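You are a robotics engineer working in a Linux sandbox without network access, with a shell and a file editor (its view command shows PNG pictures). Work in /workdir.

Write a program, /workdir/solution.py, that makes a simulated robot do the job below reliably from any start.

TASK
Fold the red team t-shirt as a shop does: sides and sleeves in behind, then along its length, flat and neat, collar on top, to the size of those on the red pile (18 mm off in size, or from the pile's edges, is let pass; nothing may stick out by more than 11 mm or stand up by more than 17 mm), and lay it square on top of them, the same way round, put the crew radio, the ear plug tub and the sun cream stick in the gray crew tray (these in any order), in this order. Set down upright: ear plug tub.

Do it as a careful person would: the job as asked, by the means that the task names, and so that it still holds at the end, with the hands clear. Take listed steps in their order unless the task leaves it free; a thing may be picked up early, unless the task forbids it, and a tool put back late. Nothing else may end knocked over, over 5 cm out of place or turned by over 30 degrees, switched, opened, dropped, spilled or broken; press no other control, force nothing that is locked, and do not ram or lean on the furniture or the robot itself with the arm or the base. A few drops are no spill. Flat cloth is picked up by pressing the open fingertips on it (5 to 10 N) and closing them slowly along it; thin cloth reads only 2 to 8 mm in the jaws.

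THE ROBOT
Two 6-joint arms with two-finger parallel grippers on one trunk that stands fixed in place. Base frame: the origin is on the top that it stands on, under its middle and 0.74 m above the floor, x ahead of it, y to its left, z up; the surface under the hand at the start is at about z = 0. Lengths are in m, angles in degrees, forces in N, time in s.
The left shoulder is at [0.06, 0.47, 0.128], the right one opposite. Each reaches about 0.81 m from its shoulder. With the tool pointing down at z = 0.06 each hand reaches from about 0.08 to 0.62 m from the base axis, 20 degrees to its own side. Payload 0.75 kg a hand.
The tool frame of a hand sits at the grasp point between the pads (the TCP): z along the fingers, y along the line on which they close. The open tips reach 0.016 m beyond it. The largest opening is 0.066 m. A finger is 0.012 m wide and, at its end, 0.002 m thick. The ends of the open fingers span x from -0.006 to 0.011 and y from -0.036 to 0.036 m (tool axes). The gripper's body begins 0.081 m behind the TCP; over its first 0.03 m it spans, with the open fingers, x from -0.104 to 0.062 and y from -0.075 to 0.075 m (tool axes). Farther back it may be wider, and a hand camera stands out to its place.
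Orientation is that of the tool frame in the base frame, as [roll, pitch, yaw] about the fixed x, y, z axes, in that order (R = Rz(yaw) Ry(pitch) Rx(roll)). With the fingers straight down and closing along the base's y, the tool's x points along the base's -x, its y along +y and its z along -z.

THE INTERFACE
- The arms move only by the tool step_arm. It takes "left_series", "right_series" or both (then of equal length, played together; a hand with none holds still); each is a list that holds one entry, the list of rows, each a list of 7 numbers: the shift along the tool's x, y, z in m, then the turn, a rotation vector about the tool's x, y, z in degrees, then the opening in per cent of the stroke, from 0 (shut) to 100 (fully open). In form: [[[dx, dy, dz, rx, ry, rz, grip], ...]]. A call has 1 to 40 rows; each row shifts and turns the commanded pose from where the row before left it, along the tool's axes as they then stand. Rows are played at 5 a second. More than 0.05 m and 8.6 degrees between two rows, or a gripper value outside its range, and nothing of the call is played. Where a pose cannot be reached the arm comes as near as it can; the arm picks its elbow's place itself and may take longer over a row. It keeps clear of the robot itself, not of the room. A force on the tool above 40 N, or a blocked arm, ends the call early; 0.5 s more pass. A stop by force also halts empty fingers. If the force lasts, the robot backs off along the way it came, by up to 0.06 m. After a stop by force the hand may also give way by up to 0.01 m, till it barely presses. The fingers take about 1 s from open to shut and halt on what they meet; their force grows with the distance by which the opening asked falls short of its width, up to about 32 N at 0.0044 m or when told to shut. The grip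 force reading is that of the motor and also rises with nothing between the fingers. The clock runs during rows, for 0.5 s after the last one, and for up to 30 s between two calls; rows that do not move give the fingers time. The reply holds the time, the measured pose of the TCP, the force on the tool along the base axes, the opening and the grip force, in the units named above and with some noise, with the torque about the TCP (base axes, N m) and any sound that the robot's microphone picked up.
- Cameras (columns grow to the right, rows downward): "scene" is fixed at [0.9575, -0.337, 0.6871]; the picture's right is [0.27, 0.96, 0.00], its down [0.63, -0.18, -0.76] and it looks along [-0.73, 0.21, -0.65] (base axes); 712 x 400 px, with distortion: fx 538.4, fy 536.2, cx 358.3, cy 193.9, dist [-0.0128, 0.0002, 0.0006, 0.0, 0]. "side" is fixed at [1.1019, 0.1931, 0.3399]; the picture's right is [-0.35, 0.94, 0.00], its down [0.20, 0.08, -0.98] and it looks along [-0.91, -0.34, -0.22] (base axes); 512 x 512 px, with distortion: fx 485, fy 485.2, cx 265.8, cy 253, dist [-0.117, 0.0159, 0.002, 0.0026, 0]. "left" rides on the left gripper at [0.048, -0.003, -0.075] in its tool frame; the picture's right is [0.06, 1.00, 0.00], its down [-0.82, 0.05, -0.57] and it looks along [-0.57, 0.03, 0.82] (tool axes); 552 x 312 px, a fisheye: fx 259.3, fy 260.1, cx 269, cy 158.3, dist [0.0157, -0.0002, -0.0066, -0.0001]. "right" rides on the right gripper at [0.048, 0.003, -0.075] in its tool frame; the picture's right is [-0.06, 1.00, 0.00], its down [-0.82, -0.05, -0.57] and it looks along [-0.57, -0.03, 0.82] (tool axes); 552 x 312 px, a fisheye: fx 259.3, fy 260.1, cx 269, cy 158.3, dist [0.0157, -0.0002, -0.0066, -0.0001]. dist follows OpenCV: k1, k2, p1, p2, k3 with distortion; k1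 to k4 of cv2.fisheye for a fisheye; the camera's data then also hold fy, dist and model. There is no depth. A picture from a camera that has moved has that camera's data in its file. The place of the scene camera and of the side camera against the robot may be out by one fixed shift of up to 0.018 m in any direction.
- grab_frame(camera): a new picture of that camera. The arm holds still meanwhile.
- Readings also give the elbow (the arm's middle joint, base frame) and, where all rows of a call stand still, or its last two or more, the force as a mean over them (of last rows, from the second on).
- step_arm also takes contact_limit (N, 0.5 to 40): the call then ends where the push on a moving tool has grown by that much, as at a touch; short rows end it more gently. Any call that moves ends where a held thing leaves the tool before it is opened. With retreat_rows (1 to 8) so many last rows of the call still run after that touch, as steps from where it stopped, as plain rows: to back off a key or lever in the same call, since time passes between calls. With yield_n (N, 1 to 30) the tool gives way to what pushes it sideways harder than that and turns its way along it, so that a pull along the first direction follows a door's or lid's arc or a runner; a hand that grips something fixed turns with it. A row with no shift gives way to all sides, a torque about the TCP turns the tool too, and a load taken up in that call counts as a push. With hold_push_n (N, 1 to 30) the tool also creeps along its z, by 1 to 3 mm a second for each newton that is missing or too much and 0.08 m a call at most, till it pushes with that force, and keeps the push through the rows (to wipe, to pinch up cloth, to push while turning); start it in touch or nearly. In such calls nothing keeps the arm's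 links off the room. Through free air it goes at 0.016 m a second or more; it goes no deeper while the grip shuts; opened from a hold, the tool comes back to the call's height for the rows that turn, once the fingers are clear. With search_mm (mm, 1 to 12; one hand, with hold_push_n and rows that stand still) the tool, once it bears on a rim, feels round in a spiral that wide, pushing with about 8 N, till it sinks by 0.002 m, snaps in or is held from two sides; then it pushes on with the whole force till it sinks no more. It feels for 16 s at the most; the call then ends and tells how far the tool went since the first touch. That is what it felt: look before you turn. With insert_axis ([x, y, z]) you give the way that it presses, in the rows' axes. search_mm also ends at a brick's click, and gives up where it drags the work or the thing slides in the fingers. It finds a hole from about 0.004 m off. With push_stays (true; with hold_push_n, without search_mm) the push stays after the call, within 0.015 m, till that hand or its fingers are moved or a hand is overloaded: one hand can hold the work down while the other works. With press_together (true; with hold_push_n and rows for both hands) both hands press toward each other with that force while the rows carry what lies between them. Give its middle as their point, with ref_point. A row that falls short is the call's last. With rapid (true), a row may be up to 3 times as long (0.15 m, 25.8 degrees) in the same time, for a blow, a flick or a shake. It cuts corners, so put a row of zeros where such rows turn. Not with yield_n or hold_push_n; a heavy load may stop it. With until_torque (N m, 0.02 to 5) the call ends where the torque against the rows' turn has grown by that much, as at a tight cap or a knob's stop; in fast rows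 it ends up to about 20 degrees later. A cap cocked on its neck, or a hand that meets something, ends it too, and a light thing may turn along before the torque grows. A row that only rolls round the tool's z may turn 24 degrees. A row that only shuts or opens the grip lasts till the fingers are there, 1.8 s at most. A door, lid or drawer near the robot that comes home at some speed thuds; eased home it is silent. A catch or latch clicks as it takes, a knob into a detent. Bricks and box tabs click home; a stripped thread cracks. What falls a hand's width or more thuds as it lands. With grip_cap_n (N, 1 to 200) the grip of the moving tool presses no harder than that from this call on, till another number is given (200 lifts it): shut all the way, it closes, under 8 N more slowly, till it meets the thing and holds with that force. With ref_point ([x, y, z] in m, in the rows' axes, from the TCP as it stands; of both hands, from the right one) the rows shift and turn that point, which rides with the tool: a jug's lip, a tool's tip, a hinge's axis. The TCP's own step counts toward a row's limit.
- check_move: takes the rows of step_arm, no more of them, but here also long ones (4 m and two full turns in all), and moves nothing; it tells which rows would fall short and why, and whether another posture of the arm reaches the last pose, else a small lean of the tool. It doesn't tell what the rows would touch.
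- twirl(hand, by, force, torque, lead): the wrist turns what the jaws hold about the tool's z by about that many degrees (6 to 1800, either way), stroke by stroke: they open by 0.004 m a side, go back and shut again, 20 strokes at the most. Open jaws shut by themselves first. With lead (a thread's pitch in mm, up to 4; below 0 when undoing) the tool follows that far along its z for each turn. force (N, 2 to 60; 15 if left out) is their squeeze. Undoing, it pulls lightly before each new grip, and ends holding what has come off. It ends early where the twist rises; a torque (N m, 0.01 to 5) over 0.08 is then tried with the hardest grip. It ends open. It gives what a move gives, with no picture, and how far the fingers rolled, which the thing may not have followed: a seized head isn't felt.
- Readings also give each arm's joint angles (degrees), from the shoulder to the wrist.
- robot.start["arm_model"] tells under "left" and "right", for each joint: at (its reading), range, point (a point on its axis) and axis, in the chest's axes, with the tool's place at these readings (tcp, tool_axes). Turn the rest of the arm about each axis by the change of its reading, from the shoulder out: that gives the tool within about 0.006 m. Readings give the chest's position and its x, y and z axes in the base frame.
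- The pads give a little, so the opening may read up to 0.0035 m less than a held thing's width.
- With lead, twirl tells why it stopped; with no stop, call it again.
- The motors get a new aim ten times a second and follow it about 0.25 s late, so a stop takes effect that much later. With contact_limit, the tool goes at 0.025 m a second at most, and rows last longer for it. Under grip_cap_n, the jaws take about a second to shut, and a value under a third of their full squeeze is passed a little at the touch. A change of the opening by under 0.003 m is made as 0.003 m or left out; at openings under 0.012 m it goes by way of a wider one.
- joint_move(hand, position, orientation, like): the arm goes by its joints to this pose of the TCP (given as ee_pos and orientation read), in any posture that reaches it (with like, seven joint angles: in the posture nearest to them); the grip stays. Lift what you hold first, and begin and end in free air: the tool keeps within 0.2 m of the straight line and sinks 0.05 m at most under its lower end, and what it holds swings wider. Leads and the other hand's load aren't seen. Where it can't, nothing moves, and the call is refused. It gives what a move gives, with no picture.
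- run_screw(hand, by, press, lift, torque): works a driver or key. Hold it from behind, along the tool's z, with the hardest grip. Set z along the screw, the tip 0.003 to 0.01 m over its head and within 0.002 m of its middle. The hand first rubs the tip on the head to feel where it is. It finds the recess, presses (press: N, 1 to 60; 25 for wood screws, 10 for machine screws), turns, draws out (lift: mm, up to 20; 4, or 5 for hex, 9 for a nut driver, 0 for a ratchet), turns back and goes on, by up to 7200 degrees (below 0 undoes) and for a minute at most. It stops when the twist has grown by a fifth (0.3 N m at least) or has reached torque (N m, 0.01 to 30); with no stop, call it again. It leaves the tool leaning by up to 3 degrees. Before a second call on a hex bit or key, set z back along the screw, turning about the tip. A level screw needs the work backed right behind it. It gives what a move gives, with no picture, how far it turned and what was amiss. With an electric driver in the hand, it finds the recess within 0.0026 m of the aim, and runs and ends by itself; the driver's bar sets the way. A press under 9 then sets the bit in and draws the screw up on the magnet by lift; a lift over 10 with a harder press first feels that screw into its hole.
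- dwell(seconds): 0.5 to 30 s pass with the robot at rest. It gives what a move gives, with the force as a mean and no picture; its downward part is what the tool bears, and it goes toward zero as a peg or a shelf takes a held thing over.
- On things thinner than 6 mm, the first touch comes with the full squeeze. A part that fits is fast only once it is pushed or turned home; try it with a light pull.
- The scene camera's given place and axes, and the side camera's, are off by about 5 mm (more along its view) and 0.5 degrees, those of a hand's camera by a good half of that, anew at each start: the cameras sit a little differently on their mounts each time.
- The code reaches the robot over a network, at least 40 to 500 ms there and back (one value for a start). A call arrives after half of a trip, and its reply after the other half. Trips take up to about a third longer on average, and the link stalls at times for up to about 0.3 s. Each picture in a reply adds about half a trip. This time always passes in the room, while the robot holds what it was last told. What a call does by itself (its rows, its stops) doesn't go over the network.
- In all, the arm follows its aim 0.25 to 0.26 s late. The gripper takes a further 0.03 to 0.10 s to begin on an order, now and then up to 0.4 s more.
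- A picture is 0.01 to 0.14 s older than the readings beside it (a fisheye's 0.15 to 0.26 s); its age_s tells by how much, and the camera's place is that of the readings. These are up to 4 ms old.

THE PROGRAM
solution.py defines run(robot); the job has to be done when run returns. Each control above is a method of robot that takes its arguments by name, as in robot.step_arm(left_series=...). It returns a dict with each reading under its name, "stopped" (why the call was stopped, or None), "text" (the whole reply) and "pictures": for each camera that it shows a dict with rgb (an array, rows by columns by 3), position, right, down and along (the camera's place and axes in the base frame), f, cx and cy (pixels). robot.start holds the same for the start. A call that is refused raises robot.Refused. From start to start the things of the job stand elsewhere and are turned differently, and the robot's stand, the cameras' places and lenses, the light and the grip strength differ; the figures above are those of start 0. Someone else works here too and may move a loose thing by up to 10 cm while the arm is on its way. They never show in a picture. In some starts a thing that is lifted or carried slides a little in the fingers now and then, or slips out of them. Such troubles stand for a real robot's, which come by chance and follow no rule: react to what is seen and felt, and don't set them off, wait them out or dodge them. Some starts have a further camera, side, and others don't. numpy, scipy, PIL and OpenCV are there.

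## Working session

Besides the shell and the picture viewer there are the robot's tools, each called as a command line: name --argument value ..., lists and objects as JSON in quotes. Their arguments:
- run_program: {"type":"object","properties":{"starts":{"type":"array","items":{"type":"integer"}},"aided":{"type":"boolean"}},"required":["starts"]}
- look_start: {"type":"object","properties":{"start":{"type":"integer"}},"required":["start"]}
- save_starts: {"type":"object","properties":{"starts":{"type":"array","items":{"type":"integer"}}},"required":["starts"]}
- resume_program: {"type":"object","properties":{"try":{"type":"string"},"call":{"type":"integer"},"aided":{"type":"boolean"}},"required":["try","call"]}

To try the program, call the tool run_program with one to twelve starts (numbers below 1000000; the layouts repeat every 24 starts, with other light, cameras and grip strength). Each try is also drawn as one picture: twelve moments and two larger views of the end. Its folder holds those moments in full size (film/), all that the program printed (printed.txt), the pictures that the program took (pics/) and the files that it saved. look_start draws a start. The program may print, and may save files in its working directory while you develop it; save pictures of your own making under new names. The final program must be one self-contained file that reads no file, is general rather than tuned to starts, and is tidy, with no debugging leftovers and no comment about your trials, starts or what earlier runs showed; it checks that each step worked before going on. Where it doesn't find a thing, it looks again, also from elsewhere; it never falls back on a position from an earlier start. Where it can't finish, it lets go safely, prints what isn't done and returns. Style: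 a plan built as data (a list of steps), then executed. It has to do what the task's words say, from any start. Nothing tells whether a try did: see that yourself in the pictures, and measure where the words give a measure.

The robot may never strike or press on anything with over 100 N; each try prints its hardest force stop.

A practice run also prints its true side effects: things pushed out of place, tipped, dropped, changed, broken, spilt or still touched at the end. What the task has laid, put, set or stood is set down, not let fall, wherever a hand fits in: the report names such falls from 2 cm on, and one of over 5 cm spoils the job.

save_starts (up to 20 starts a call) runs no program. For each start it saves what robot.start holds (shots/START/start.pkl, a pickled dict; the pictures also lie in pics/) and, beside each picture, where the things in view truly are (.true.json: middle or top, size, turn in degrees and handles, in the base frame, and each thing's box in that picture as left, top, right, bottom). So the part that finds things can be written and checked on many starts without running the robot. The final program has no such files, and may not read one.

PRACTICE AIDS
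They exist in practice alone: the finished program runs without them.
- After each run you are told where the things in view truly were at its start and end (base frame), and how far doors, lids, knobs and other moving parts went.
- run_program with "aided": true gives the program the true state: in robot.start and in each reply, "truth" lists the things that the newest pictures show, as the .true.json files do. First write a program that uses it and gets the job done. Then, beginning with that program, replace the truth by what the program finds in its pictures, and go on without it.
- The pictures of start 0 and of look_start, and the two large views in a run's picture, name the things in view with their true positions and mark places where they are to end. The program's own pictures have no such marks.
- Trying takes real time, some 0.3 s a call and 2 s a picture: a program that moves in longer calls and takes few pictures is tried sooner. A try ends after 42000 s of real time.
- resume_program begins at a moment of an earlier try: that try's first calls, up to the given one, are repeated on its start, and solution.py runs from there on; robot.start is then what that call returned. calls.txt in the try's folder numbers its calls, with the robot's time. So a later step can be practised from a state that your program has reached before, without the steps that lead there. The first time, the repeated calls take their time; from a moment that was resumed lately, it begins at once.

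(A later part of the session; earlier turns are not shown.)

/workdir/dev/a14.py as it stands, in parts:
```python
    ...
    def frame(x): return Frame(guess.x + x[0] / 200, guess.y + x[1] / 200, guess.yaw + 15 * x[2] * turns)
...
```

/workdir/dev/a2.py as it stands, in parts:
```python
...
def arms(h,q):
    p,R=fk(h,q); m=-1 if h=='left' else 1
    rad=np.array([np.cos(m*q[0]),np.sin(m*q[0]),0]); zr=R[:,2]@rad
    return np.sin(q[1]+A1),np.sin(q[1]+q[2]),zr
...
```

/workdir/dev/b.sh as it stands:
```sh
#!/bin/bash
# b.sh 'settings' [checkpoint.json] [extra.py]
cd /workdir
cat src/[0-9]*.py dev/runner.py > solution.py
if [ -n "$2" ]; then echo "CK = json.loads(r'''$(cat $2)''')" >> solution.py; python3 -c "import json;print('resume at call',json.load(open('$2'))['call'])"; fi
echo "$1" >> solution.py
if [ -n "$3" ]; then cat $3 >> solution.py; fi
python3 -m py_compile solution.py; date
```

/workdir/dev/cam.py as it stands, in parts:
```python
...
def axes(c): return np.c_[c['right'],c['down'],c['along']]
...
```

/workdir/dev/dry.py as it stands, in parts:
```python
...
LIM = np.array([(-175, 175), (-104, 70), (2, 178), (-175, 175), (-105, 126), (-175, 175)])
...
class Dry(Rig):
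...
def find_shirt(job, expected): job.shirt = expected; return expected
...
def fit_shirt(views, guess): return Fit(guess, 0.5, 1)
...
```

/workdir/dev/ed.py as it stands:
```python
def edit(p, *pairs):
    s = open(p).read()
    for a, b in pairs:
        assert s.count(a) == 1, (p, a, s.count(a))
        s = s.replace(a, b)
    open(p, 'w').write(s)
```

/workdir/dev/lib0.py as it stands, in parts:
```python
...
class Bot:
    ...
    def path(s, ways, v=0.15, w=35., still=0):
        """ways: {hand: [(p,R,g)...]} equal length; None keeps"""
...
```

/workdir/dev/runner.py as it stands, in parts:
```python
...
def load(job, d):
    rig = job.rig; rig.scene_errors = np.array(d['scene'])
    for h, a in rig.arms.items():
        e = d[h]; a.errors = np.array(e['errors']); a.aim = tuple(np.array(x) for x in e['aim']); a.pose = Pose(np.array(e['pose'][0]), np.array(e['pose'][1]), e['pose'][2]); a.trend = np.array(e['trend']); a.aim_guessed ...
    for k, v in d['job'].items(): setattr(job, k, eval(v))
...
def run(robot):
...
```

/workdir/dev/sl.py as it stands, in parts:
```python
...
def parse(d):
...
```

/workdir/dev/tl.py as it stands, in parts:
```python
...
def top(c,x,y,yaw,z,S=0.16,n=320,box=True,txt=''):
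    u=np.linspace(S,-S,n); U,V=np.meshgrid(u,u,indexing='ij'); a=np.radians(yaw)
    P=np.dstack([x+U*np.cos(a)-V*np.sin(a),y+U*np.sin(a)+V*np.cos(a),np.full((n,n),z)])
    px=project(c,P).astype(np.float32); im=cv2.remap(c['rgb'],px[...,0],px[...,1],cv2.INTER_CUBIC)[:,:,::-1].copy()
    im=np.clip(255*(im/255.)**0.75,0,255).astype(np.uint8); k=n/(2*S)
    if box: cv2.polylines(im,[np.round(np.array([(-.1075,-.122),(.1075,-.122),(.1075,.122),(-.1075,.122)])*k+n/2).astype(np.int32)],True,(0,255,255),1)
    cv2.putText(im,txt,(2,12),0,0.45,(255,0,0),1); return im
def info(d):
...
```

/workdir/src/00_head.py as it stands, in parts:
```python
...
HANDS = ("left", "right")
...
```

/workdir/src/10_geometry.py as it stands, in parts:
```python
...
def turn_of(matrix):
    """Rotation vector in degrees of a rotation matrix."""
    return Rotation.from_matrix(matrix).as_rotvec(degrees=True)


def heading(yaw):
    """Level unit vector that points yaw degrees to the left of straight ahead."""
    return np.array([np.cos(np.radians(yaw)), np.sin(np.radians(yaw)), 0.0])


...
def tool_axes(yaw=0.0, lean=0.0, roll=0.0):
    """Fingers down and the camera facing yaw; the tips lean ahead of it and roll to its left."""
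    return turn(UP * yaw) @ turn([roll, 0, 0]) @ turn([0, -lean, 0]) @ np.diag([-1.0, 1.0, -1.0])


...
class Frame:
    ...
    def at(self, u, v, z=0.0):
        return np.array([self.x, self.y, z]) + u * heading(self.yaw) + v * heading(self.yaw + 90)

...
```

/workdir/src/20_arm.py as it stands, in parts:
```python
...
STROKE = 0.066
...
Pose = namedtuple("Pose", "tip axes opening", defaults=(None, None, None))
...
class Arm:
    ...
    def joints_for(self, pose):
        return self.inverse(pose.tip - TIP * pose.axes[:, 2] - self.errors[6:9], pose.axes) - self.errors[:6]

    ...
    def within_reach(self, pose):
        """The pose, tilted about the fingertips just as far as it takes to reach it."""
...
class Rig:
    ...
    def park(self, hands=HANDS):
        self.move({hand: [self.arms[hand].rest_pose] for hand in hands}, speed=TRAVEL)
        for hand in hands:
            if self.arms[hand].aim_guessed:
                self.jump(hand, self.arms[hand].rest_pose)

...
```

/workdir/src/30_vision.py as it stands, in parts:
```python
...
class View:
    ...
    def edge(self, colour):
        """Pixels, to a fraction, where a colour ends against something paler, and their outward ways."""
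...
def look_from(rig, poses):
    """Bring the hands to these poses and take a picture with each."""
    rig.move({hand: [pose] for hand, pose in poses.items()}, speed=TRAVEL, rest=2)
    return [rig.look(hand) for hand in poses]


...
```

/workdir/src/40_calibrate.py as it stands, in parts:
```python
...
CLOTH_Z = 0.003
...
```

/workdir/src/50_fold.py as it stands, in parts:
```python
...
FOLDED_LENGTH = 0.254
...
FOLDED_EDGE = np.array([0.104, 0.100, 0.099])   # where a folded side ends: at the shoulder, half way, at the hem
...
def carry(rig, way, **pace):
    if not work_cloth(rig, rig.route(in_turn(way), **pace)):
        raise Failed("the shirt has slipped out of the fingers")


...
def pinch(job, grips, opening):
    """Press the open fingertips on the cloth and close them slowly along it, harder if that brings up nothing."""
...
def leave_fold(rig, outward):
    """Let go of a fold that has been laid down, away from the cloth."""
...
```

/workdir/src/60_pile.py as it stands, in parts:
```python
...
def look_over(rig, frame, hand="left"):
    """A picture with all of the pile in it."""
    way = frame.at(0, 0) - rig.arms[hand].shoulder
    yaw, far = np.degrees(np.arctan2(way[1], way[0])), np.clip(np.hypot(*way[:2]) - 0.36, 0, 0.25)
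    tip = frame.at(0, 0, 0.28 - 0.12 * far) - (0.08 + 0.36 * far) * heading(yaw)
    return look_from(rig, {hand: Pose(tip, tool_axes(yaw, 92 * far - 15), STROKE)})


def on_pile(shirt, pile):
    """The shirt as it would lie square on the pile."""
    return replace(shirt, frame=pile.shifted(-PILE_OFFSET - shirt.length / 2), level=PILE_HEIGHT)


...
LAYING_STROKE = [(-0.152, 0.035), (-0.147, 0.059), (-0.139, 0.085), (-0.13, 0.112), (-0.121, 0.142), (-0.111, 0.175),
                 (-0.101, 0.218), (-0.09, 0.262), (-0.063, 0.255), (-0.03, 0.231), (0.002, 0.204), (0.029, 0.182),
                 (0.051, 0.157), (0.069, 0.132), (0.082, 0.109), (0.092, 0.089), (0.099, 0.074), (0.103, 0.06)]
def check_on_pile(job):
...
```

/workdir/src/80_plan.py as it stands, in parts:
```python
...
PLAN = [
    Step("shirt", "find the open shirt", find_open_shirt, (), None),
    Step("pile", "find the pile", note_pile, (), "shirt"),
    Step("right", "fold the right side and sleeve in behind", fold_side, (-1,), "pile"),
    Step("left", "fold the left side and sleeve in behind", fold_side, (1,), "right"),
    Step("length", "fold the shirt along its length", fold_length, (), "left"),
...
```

```bash
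cd /workdir && cat dev/tl.py; python3 dev/rg.py 074 | head -12; for s in 168 178 172 179; do echo $s; grep -h "shirt fit\|CHECK\|^== " runs/074_start$s/log.txt; done
```

```text
# tl.py run... : ortho of the package after length, on the pile after lay (left, right hand) and after return, in the TRUE upper slab's frame
import sys; sys.path.insert(0,'/workdir/dev')
import re,glob,json,pickle,cv2,numpy as np
from cam import project
def top(c,x,y,yaw,z,S=0.16,n=320,box=True,txt=''):
    u=np.linspace(S,-S,n); U,V=np.meshgrid(u,u,indexing='ij'); a=np.radians(yaw)
    P=np.dstack([x+U*np.cos(a)-V*np.sin(a),y+U*np.sin(a)+V*np.cos(a),np.full((n,n),z)])
    px=project(c,P).astype(np.float32); im=cv2.remap(c['rgb'],px[...,0],px[...,1],cv2.INTER_CUBIC)[:,:,::-1].copy()
    im=np.clip(255*(im/255.)**0.75,0,255).astype(np.uint8); k=n/(2*S)
    if box: cv2.polylines(im,[np.round(np.array([(-.1075,-.122),(.1075,-.122),(.1075,.122),(-.1075,.122)])*k+n/2).astype(np.int32)],True,(0,255,255),1)
    cv2.putText(im,txt,(2,12),0,0.45,(255,0,0),1); return im
def info(d):
    step=None; o={}
    for l in open(d+'/log.txt'):
        if l.startswith('== '): step=l.split()[1]
        m=re.match(r'   TRUE folded.*(\[.*\]) (\S+)',l)
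        if m and json.loads(m[1])[2]>20: o[step]=(*(np.array(json.loads(m[1])[:2])/1e3),float(m[2])-90)
        m=re.match(r'   shirt fit   \((.*?)\)',l)
        if m: o['fit'+step]=[float(x) for x in m[1].split(',')]
    return o
if __name__=='__main__':
  cols=[]
  for a in sys.argv[1:]:
    for d in sorted(glob.glob(f'/workdir/runs/{a}*')):
        o=info(d); col=[]; nm=d.split('/')[-1].replace('_start','/'); Z=np.zeros((320,320,3),np.uint8)
        ld=lambda s: pickle.load(open(f'{d}/{s}.pkl','rb'))
        try:
            v=[c for c in ld('lay') if c['name'] in ('left','right')]
        except Exception: continue
        f=o.get('fitlength') 
        if f: col.append(top(v[0],f[0]/1e3+.122*np.cos(np.radians(f[2])),f[1]/1e3+.122*np.sin(np.radians(f[2])),f[2],0.015,txt=nm+' before'))
        else: col.append(Z)
        p=o.get('lay') or o.get('fetch') or info(glob.glob(f'/workdir/runs/{__import__("os").environ.get("SRC","068")}_start'+d.split('start')[1])[0])['fetch']
        col.append(top(v[4],*p,0.055,txt=nm+' lay L') if len(v)>4 else Z)
        try: col.append(top([c for c in ld('return') if c['name']=='left'][-1],*o['return'],0.055,txt='return'))
        except Exception: col.append(top(v[5],*p,0.055,txt='lay R') if len(v)>5 else Z)
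        cols.append(np.vstack(col))
  cv2.imwrite('/workdir/view/a.png',np.hstack(cols))
074/168 V- aside   0.8 dyaw   0.6 R 99+31 L 102+17 top 0.043->0.074 w 4.8/4.2
074/169 V- aside   6.3 dyaw   2.6 R 97+12 L 102+9 top 0.042->0.081 w 3.9/5.5
074/170 V- aside  -0.4 dyaw  -1.8 R 109+14 L 59+15 top 0.042->0.075 w 4.7/7.0
074/171 V- aside   3.3 dyaw   0.8 R 112-9 L 84+37 top 0.04->0.076 w 6.5/4.6
074/172 V- aside   0.8 dyaw   0.1 R 111-4 L 102+11 top 0.042->0.072 w 6.1/6.2
074/173 V- aside   0.5 dyaw   1.5 R 102+5 L 96+16 top 0.043->0.076 w 4.6/7.1
074/174 V- aside   1.6 dyaw  -2.7 R 101+16 L 92+5 top 0.043->0.069 w 6.5/6.7
074/175 V- aside  -4.1 dyaw   1.2 R 84+23 L 101+15 top 0.042->0.075 w 5.7/6.0
074/176 V- aside   1.7 dyaw  -2.2 R 101-8 L 98+13 top 0.044->0.073 w 6.0/5.2
074/177 V- aside   1.8 dyaw   2.2 R 109+6 L 89+19 top 0.044->0.072 w 4.8/6.2
074/178 V- aside   0.3 dyaw  -1.6 R 92+16 L 103+26 top 0.043->0.07 w 4.4/6.3
074/179 V- aside  -1.7 dyaw   1.1 R 98-8 L 101+14 top 0.039->0.074 w 2.2/5.5
168
== shirt t=0 real=0 call=0
== pile t=53 real=53 call=43
== right t=60 real=58 call=48
   shirt fit   (74,-17,0.4) len 504 skew -4 -1:[100, 94, 96] misfit 1.1 seen 0.83 [view 4]
== left t=84 real=319 call=63
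   shirt fit   (81,29,2.0) len 494 skew -0 -1:[103, 98, 99] 1:[105, 95, 101] misfit 1.0 seen 0.92 [view 4]
== length t=110 real=577 call=78
   shirt fit   (93,37,-0.9) len 240 skew -4 -1:[102, 106, 96] 1:[104, 101, 98] misfit 1.0 seen 0.99 [view 4]
== fetch t=133 real=917 call=92
== lay t=215 real=1003 call=132
   shirt fit   (93,37,-1.0) len 239 skew -4 -1:[102, 105, 96] 1:[104, 101, 98] misfit 1.0 seen 0.99 [view 1]
   shirt fit   (348,20,3.1) len 241 skew 10 -1:[123, 109, 95] 1:[118, 119, 89] misfit 1.3 seen 0.83 [view 6]
   CHECK FAILED the shirt does not lie square on the pile
== smooth t=247 real=1421 call=152
   shirt fit   (348,20,2.5) len 240 skew 9 -1:[126, 108, 91] 1:[118, 123, 83] misfit 1.8 seen 0.81 [view 1]
   CHECK FAILED the shirt does not lie square on the pile
== smooth2 t=266 real=1496 call=164
   shirt fit   (349,20,2.4) len 240 skew 7 -1:[126, 108, 93] 1:[118, 124, 85] misfit 1.4 seen 0.80 [view 1]
   CHECK FAILED the shirt does not lie square on the pile
== end t=286 real=1571 call=176
178
== shirt t=0 real=0 call=0
== pile t=62 real=58 call=43
== right t=70 real=65 call=48
   shirt fit   (78,-16,-0.2) len 504 skew -5 -1:[97, 93, 95] misfit 0.8 seen 0.89 [view 4]
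== left t=96 real=329 call=63
   shirt fit   (89,40,0.2) len 490 skew -1 -1:[101, 96, 101] 1:[102, 95, 101] misfit 1.1 seen 0.94 [view 4]
== length t=124 real=599 call=78
   shirt fit   (102,34,1.4) len 237 skew 0 -1:[98, 107, 96] 1:[96, 110, 94] misfit 1.4 seen 0.94 [view 4]
== fetch t=150 real=949 call=92
== lay t=228 real=1028 call=127
   shirt fit   (102,35,1.2) len 237 skew 0 -1:[98, 108, 94] 1:[98, 110, 93] misfit 1.8 seen 0.84 [view 1]
   shirt fit   (338,43,-1.1) len 245 skew 2 -1:[106, 111, 79] 1:[115, 93, 88] misfit 2.2 seen 0.83 [view 6]
== smooth t=263 real=1452 call=147
   shirt fit   (338,43,-1.1) len 245 skew 2 -1:[106, 111, 78] 1:[115, 93, 87] misfit 2.3 seen 0.81 [view 1]
== smooth2 t=285 real=1527 call=159
   shirt fit   (338,43,-1.2) len 245 skew 2 -1:[105, 112, 80] 1:[115, 93, 89] misfit 2.2 seen 0.80 [view 1]
== end t=307 real=1599 call=171
172
== shirt t=0 real=0 call=0
== pile t=61 real=56 call=43
== right t=68 real=63 call=48
   shirt fit   (72,-18,1.2) len 505 skew -5 -1:[100, 95, 95] misfit 0.8 seen 0.87 [view 4]
== left t=94 real=323 call=63
   shirt fit   (78,32,2.7) len 494 skew -2 -1:[103, 100, 101] 1:[104, 98, 102] misfit 1.0 seen 0.95 [view 4]
== length t=122 real=576 call=78
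   shirt fit   (87,28,2.7) len 244 skew -2 -1:[105, 105, 100] 1:[106, 103, 101] misfit 1.2 seen 0.99 [view 4]
== fetch t=148 real=957 call=92
== lay t=226 real=1036 call=127
   shirt fit   (87,28,2.7) len 243 skew -3 -1:[104, 105, 99] 1:[105, 104, 100] misfit 1.2 seen 0.96 [view 1]
   shirt fit   (339,46,2.2) len 245 skew -3 -1:[123, 111, 91] 1:[126, 103, 94] misfit 1.1 seen 0.76 [view 6]
   CHECK FAILED the shirt does not lie square on the pile
== smooth t=261 real=1426 call=147
   shirt fit   (339,47,2.1) len 246 skew -2 -1:[118, 115, 86] 1:[124, 101, 93] misfit 1.2 seen 0.80 [view 1]
   CHECK FAILED the shirt does not lie square on the pile
== smooth2 t=283 real=1493 call=159
   shirt fit   (339,49,1.1) len 245 skew -3 -1:[116, 116, 86] 1:[124, 101, 94] misfit 1.6 seen 0.82 [view 1]
   CHECK FAILED the shirt does not lie square on the pile
== end t=305 real=1568 call=171
179
== shirt t=0 real=0 call=0
== pile t=55 real=53 call=43
== right t=61 real=59 call=48
   shirt fit   (79,-15,0.3) len 504 skew -4 -1:[101, 94, 95] misfit 0.6 seen 0.83 [view 4]
== left t=86 real=327 call=63
   shirt fit   (84,38,0.7) len 494 skew -2 -1:[100, 98, 104] 1:[99, 100, 103] misfit 1.3 seen 0.96 [view 4]
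== length t=111 real=574 call=78
   shirt fit   (92,37,1.0) len 244 skew 1 -1:[94, 108, 96] 1:[96, 103, 99] misfit 1.3 seen 0.99 [view 4]
== fetch t=136 real=1076 call=95
== lay t=209 real=1153 call=130
   shirt fit   (92,36,1.4) len 243 skew 1 -1:[95, 108, 96] 1:[97, 103, 99] misfit 1.3 seen 0.99 [view 1]
   shirt fit   (350,30,4.3) len 249 skew -9 -1:[119, 109, 79] 1:[114, 119, 75] misfit 1.5 seen 0.84 [view 6]
   CHECK FAILED the shirt does not lie square on the pile
== smooth t=240 real=1518 call=150
   shirt fit   (350,29,4.7) len 249 skew -9 -1:[119, 110, 80] 1:[115, 119, 75] misfit 1.7 seen 0.84 [view 1]
   CHECK FAILED the shirt does not lie square on the pile
== smooth2 t=260 real=1581 call=162
   shirt fit   (350,30,4.3) len 249 skew -9 -1:[120, 109, 79] 1:[115, 120, 74] misfit 1.6 seen 0.85 [view 1]
   CHECK FAILED the shirt does not lie square on the pile
== end t=280 real=1639 call=174
```

```bash
cd /workdir && cat > dev/t4.py <<'E'
# t4.py run... : ortho before the lay, and after it by left and right hand, in the TRUE upper slab's frame
import sys; sys.path.insert(0,'/workdir/dev')
from tl import *
from sl import parse
cols=[]
for a in sys.argv[1:]:
    for d in sorted(glob.glob(f'/workdir/runs/{a}*')):
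        o=info(d); nm=d.split('/')[-1].replace('_start','/'); ld=lambda s: pickle.load(open(f'{d}/{s}.pkl','rb'))
        v=[c for c in ld('lay') if c['name'] in ('left','right')]; f=o['fitlength']; p=o.get('lay') or o['fetch']; T=parse(d)['lay']
        col=[top(v[0],f[0]/1e3+.122*np.cos(np.radians(f[2])),f[1]/1e3+.122*np.sin(np.radians(f[2])),f[2],0.015,txt=nm+' before')]
        for k in (4,5):
            im=top(v[k],*p,0.055,txt='LR'[k-4]); a_=np.radians(p[2])
            for P,c in [(q,(0,255,0)) for q in T['C']]+[(q,(255,0,0)) for q in T['O']]+[(T['N'],(255,255,255))]:
                q=(np.array(P[:2])/1e3-p[:2])@np.array([[np.cos(a_),-np.sin(a_)],[np.sin(a_),np.cos(a_)]])
                cv2.circle(im,(int(160-q[1]*1000),int(160-q[0]*1000)),3,c,-1)
            col.append(im)
        cols.append(np.vstack(col))
cv2.imwrite('/workdir/view/a.png',np.hstack(cols))
E
python3 dev/t4.py 074_start168 074_start178 074_start172 074_start179 074_start170 074_start174
```

```text
(no output)
```

View /workdir/view/a.png

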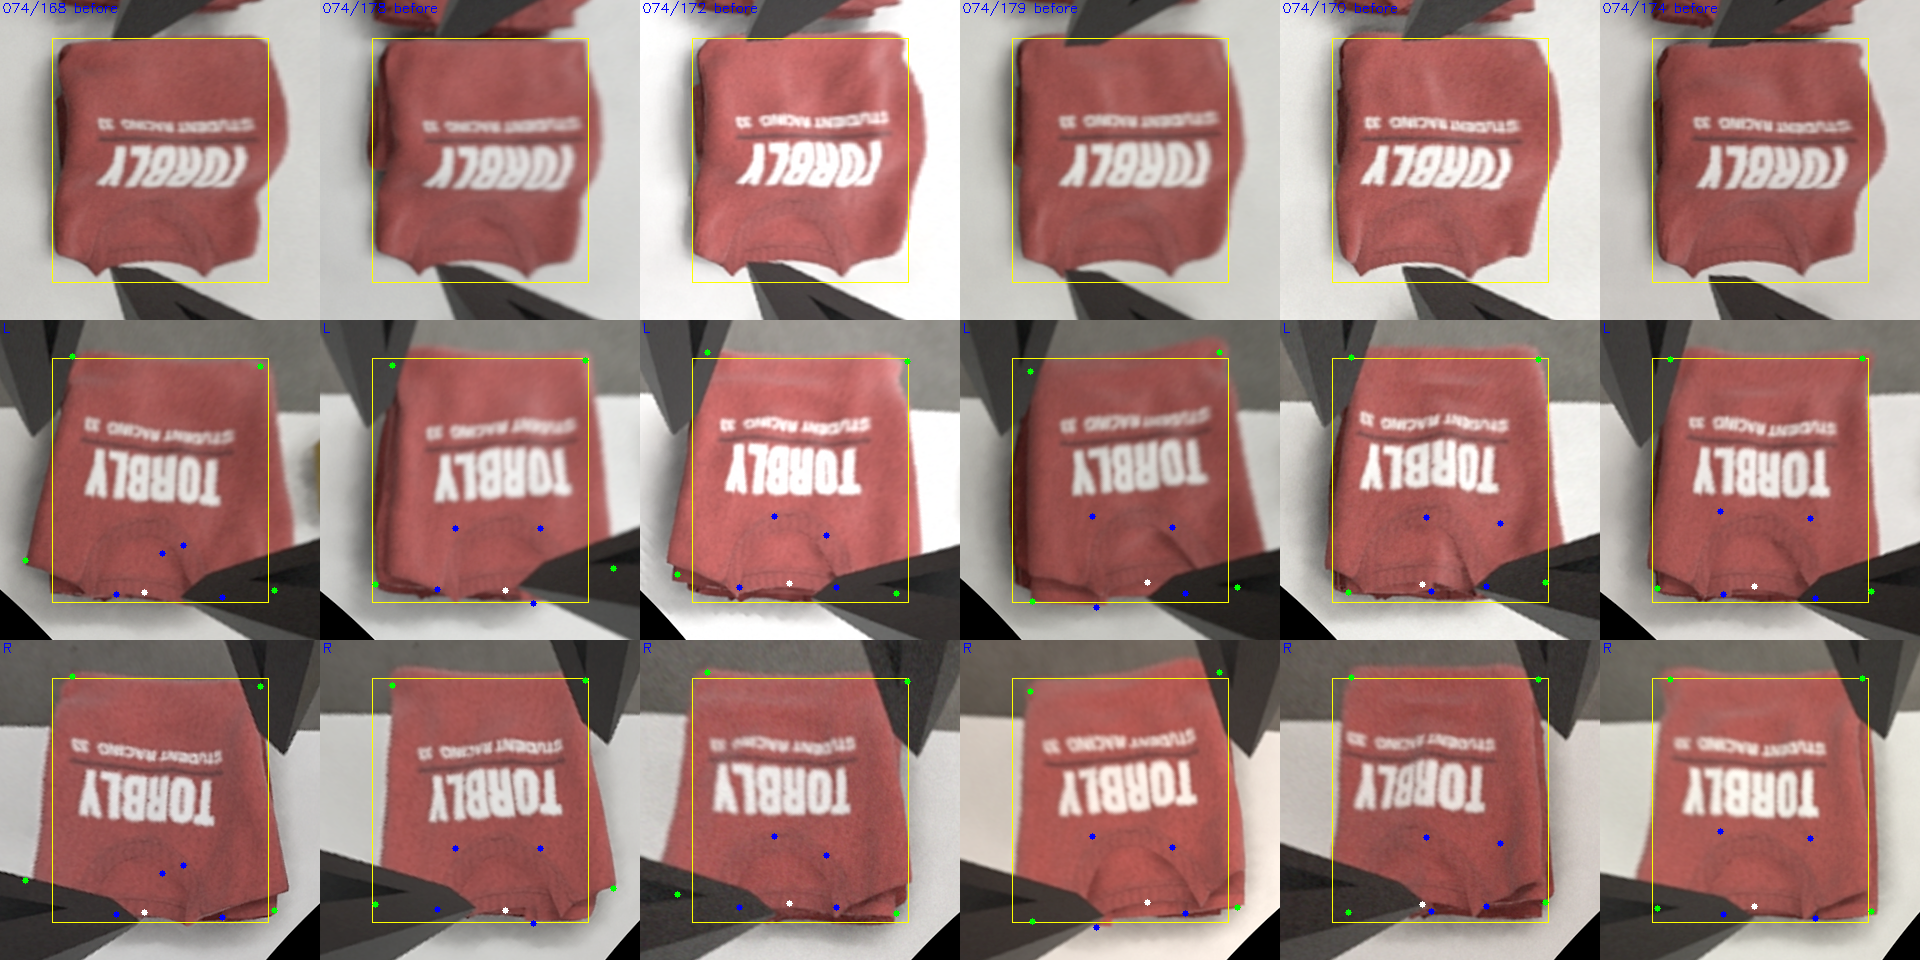

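```bash
cd /workdir && cat dev/x_lay2.py; for r in 068 069 070; do echo $r; python3 dev/rg.py $r 2>&1 | tail -6 | head -3; done
```

```text
RADIO_AT = {0: [0.506, -0.208], 1: [0.417, -0.208], 2: [0.384, -0.236], 3: [0.499, -0.222], 4: [0.504, -0.226], 5: [0.503, -0.244], 6: [0.505, -0.224], 7: [0.572, -0.248], 8: [0.502, -0.259], 9: [0.572, -0.193], 10: [0.517, -0.218], 11: [0.523, -0.219], 12: [0.506, -0.24], 13: [0.547, -0.202], 14: [0.389, -0.239], 15: [0.566, -0.198], 16: [0.372, -0.196], 17: [0.422, -0.208], 18: [0.463, -0.238], 19: [0.562, -0.198], 20: [0.508, -0.21], 21: [0.514, -0.242], 22: [0.521, -0.218], 23: [0.563, -0.211]}
def layout(robot):
    c = next(t['centre'][:2] for t in robot.start['truth'] if t['name'] == 'crew radio')
    return min(RADIO_AT, key=lambda k: np.linalg.norm(np.subtract(RADIO_AT[k], c)))
def lay_variant(job):
    rig, pile = job.rig, job.pile
    k = layout(rig.robot) % len(VARIANTS); P('   VARIANT', k)
    shirt = find_shirt(job, job.shirt)
    pinch(job, across(rig, shirt, shirt.frame, shirt.length - 0.014, CLOTH_Z + 0.004), 0.04)
    for i, part in enumerate(VARIANTS[k]):
        if i: snap(rig); P('   SPLIT', [mm(t['centre']) for t in rig.robot.merged.values() if 'folded' in t['name']], [(mm(t['own_corners'][:2]), mm(t['neck'])) for t in rig.robot.merged.values() if 'neck' in t])
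        carry(rig, [across(rig, shirt, pile, along / 1e3, z / 1e3, 0.002) for along, z in part], speed=0.245, turn_speed=42)
    leave_fold(rig, heading(pile.yaw))
    views = []
    for hand in HANDS:
        views += look_over(rig, pile, hand)
        rig.park([hand])
    job.shirt = fit_shirt(views, on_pile(replace(shirt, edges=dict.fromkeys(shirt.edges, FOLDED_EDGE), skew=0), pile)).values
PLAN[6] = PLAN[6]._replace(action=lay_variant)
068
aside dyaw r0 l0 dR dL top wl wr top0
[  1.68   1.68 102.69 105.66   7.29   4.79  72.     5.04   5.56  41.4 ]
[ 3.16  1.18  4.53  5.69  5.16 12.17  2.45  1.28  0.77  2.24]
069
aside dyaw r0 l0 dR dL top wl wr top0
[  0.61  -0.27  95.   103.01  -0.07  14.97  72.5    5.8    5.82  42.58]
[1.83 1.21 3.57 5.2  9.78 9.29 2.93 0.81 0.91 2.84]
070
aside dyaw r0 l0 dR dL top wl wr top0
[ 1.49  0.22 99.01 96.   -2.15 20.63 74.42  5.43  5.48 42.25]
[ 2.75  0.98  5.3  12.62  9.98 13.7   3.93  0.92  1.16  2.45]
```

```bash
cd /workdir && python3 - <<'E'
import sys; sys.path.insert(0,'dev')
from ed import edit
edit('src/60_pile.py',
('''    views = []
    for hand in HANDS:
        views += look_over(job.rig, job.pile, hand)
        job.rig.park([hand])
    fit = fit_shirt(views, job.shirt)
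''','''    views = look_from(job.rig, {hand: Pose(job.pile.at(-0.15, 0.11 * arm.side, 0.2), tool_axes(job.pile.yaw), STROKE)
                                for hand, arm in job.rig.arms.items()})
    job.rig.park()
    fit = fit_shirt(views, job.shirt)
'''))
E
cat > dev/x_lay3.py <<'E'
RADIO_AT = {0: [0.506, -0.208], 1: [0.417, -0.208], 2: [0.384, -0.236], 3: [0.499, -0.222], 4: [0.504, -0.226], 5: [0.503, -0.244], 6: [0.505, -0.224], 7: [0.572, -0.248], 8: [0.502, -0.259], 9: [0.572, -0.193], 10: [0.517, -0.218], 11: [0.523, -0.219], 12: [0.506, -0.24], 13: [0.547, -0.202], 14: [0.389, -0.239], 15: [0.566, -0.198], 16: [0.372, -0.196], 17: [0.422, -0.208], 18: [0.463, -0.238], 19: [0.562, -0.198], 20: [0.508, -0.21], 21: [0.514, -0.242], 22: [0.521, -0.218], 23: [0.563, -0.211]}
def layout(robot):
    c = next(t['centre'][:2] for t in robot.start['truth'] if t['name'] == 'crew radio')
    return min(RADIO_AT, key=lambda k: np.linalg.norm(np.subtract(RADIO_AT[k], c)))
def across2(rig, shirt, frame, along, z, inset, lean):
    return {hand: Pose(frame.at(along, arm.side * (shirt.edge(arm.side, FOLDED_LENGTH) - inset), z),
                       tool_axes(frame.yaw - 90 * arm.side, lean)) for hand, arm in rig.arms.items()}
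def lay_variant(job):
    rig, pile = job.rig, job.pile
    k = layout(rig.robot) % len(VARIANTS); P('   VARIANT', k); o = dict(inset=0.02, lean=33, spread=0.002, back=0.014, opening=0.04, roll=0); o.update(VARIANTS[k])
    shirt = find_shirt(job, job.shirt)
    pinch(job, across2(rig, shirt, shirt.frame, shirt.length - o['back'], CLOTH_Z + 0.004, o['inset'], o['lean']), o['opening'])
    carry(rig, [across2(rig, shirt, pile, along, z, o['inset'] - o['spread'], o['lean']) for along, z in o.get('stroke', LAYING_STROKE)], speed=0.245, turn_speed=42)
    leave_fold(rig, heading(pile.yaw))
    job.shirt = on_pile(replace(shirt, edges=dict.fromkeys(shirt.edges, FOLDED_EDGE), skew=0), pile)
    try: check_on_pile(job)
    except Failed as e: P('   CHECK FAILED', e)
PLAN[6] = PLAN[6]._replace(action=lay_variant)
E
dev/b.sh "STOP='lay'; SIDES=(); VARIANTS=[dict(inset=0.04, lean=36), dict(inset=0.055, lean=42)]" "" dev/x_lay3.py
python3 - <<'E'
import sys; sys.path.insert(0,'/workdir/dev')
from dry import *
rig=Dry()
for y in (0.01,0.05):
  for v,lean in ((0.058,36),(0.043,42)):
    for x,z in ((0.325,0.007),(0.39,0.262),(0.61,0.06)):
        out=[]
        for h,a in rig.arms.items():
            p=Pose(np.array([x,y+a.side*v,z]),tool_axes(-90*a.side,lean),0); r=a.within_reach(p); q=a.joints_for(r)
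            out.append((round(np.linalg.norm(turn_of(r.axes.T@p.axes)),1), round(np.minimum(q-LIM[:,0],LIM[:,1]-q).min())))
        print(y,v,x,out)
E
```

```text
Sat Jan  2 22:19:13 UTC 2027
0.01 0.058 0.325 [(np.float64(0.0), 49), (np.float64(0.0), 47)]
0.01 0.058 0.39 [(np.float64(0.0), 53), (np.float64(0.0), 52)]
0.01 0.058 0.61 [(np.float64(8.2), 12), (np.float64(10.7), 12)]
0.01 0.043 0.325 [(np.float64(0.0), 47), (np.float64(0.0), 45)]
0.01 0.043 0.39 [(np.float64(0.0), 56), (np.float64(0.0), 54)]
0.01 0.043 0.61 [(np.float64(7.5), 11), (np.float64(10.0), 10)]
0.05 0.058 0.325 [(np.float64(0.0), 53), (np.float64(0.0), 43)]
0.05 0.058 0.39 [(np.float64(0.0), 52), (np.float64(0.0), 46)]
0.05 0.058 0.61 [(np.float64(3.7), 13), (np.float64(16.7), 11)]
0.05 0.043 0.325 [(np.float64(0.0), 51), (np.float64(0.0), 41)]
0.05 0.043 0.39 [(np.float64(0.0), 58), (np.float64(0.0), 47)]
0.05 0.043 0.61 [(np.float64(3.0), 12), (np.float64(16.0), 9)]
```

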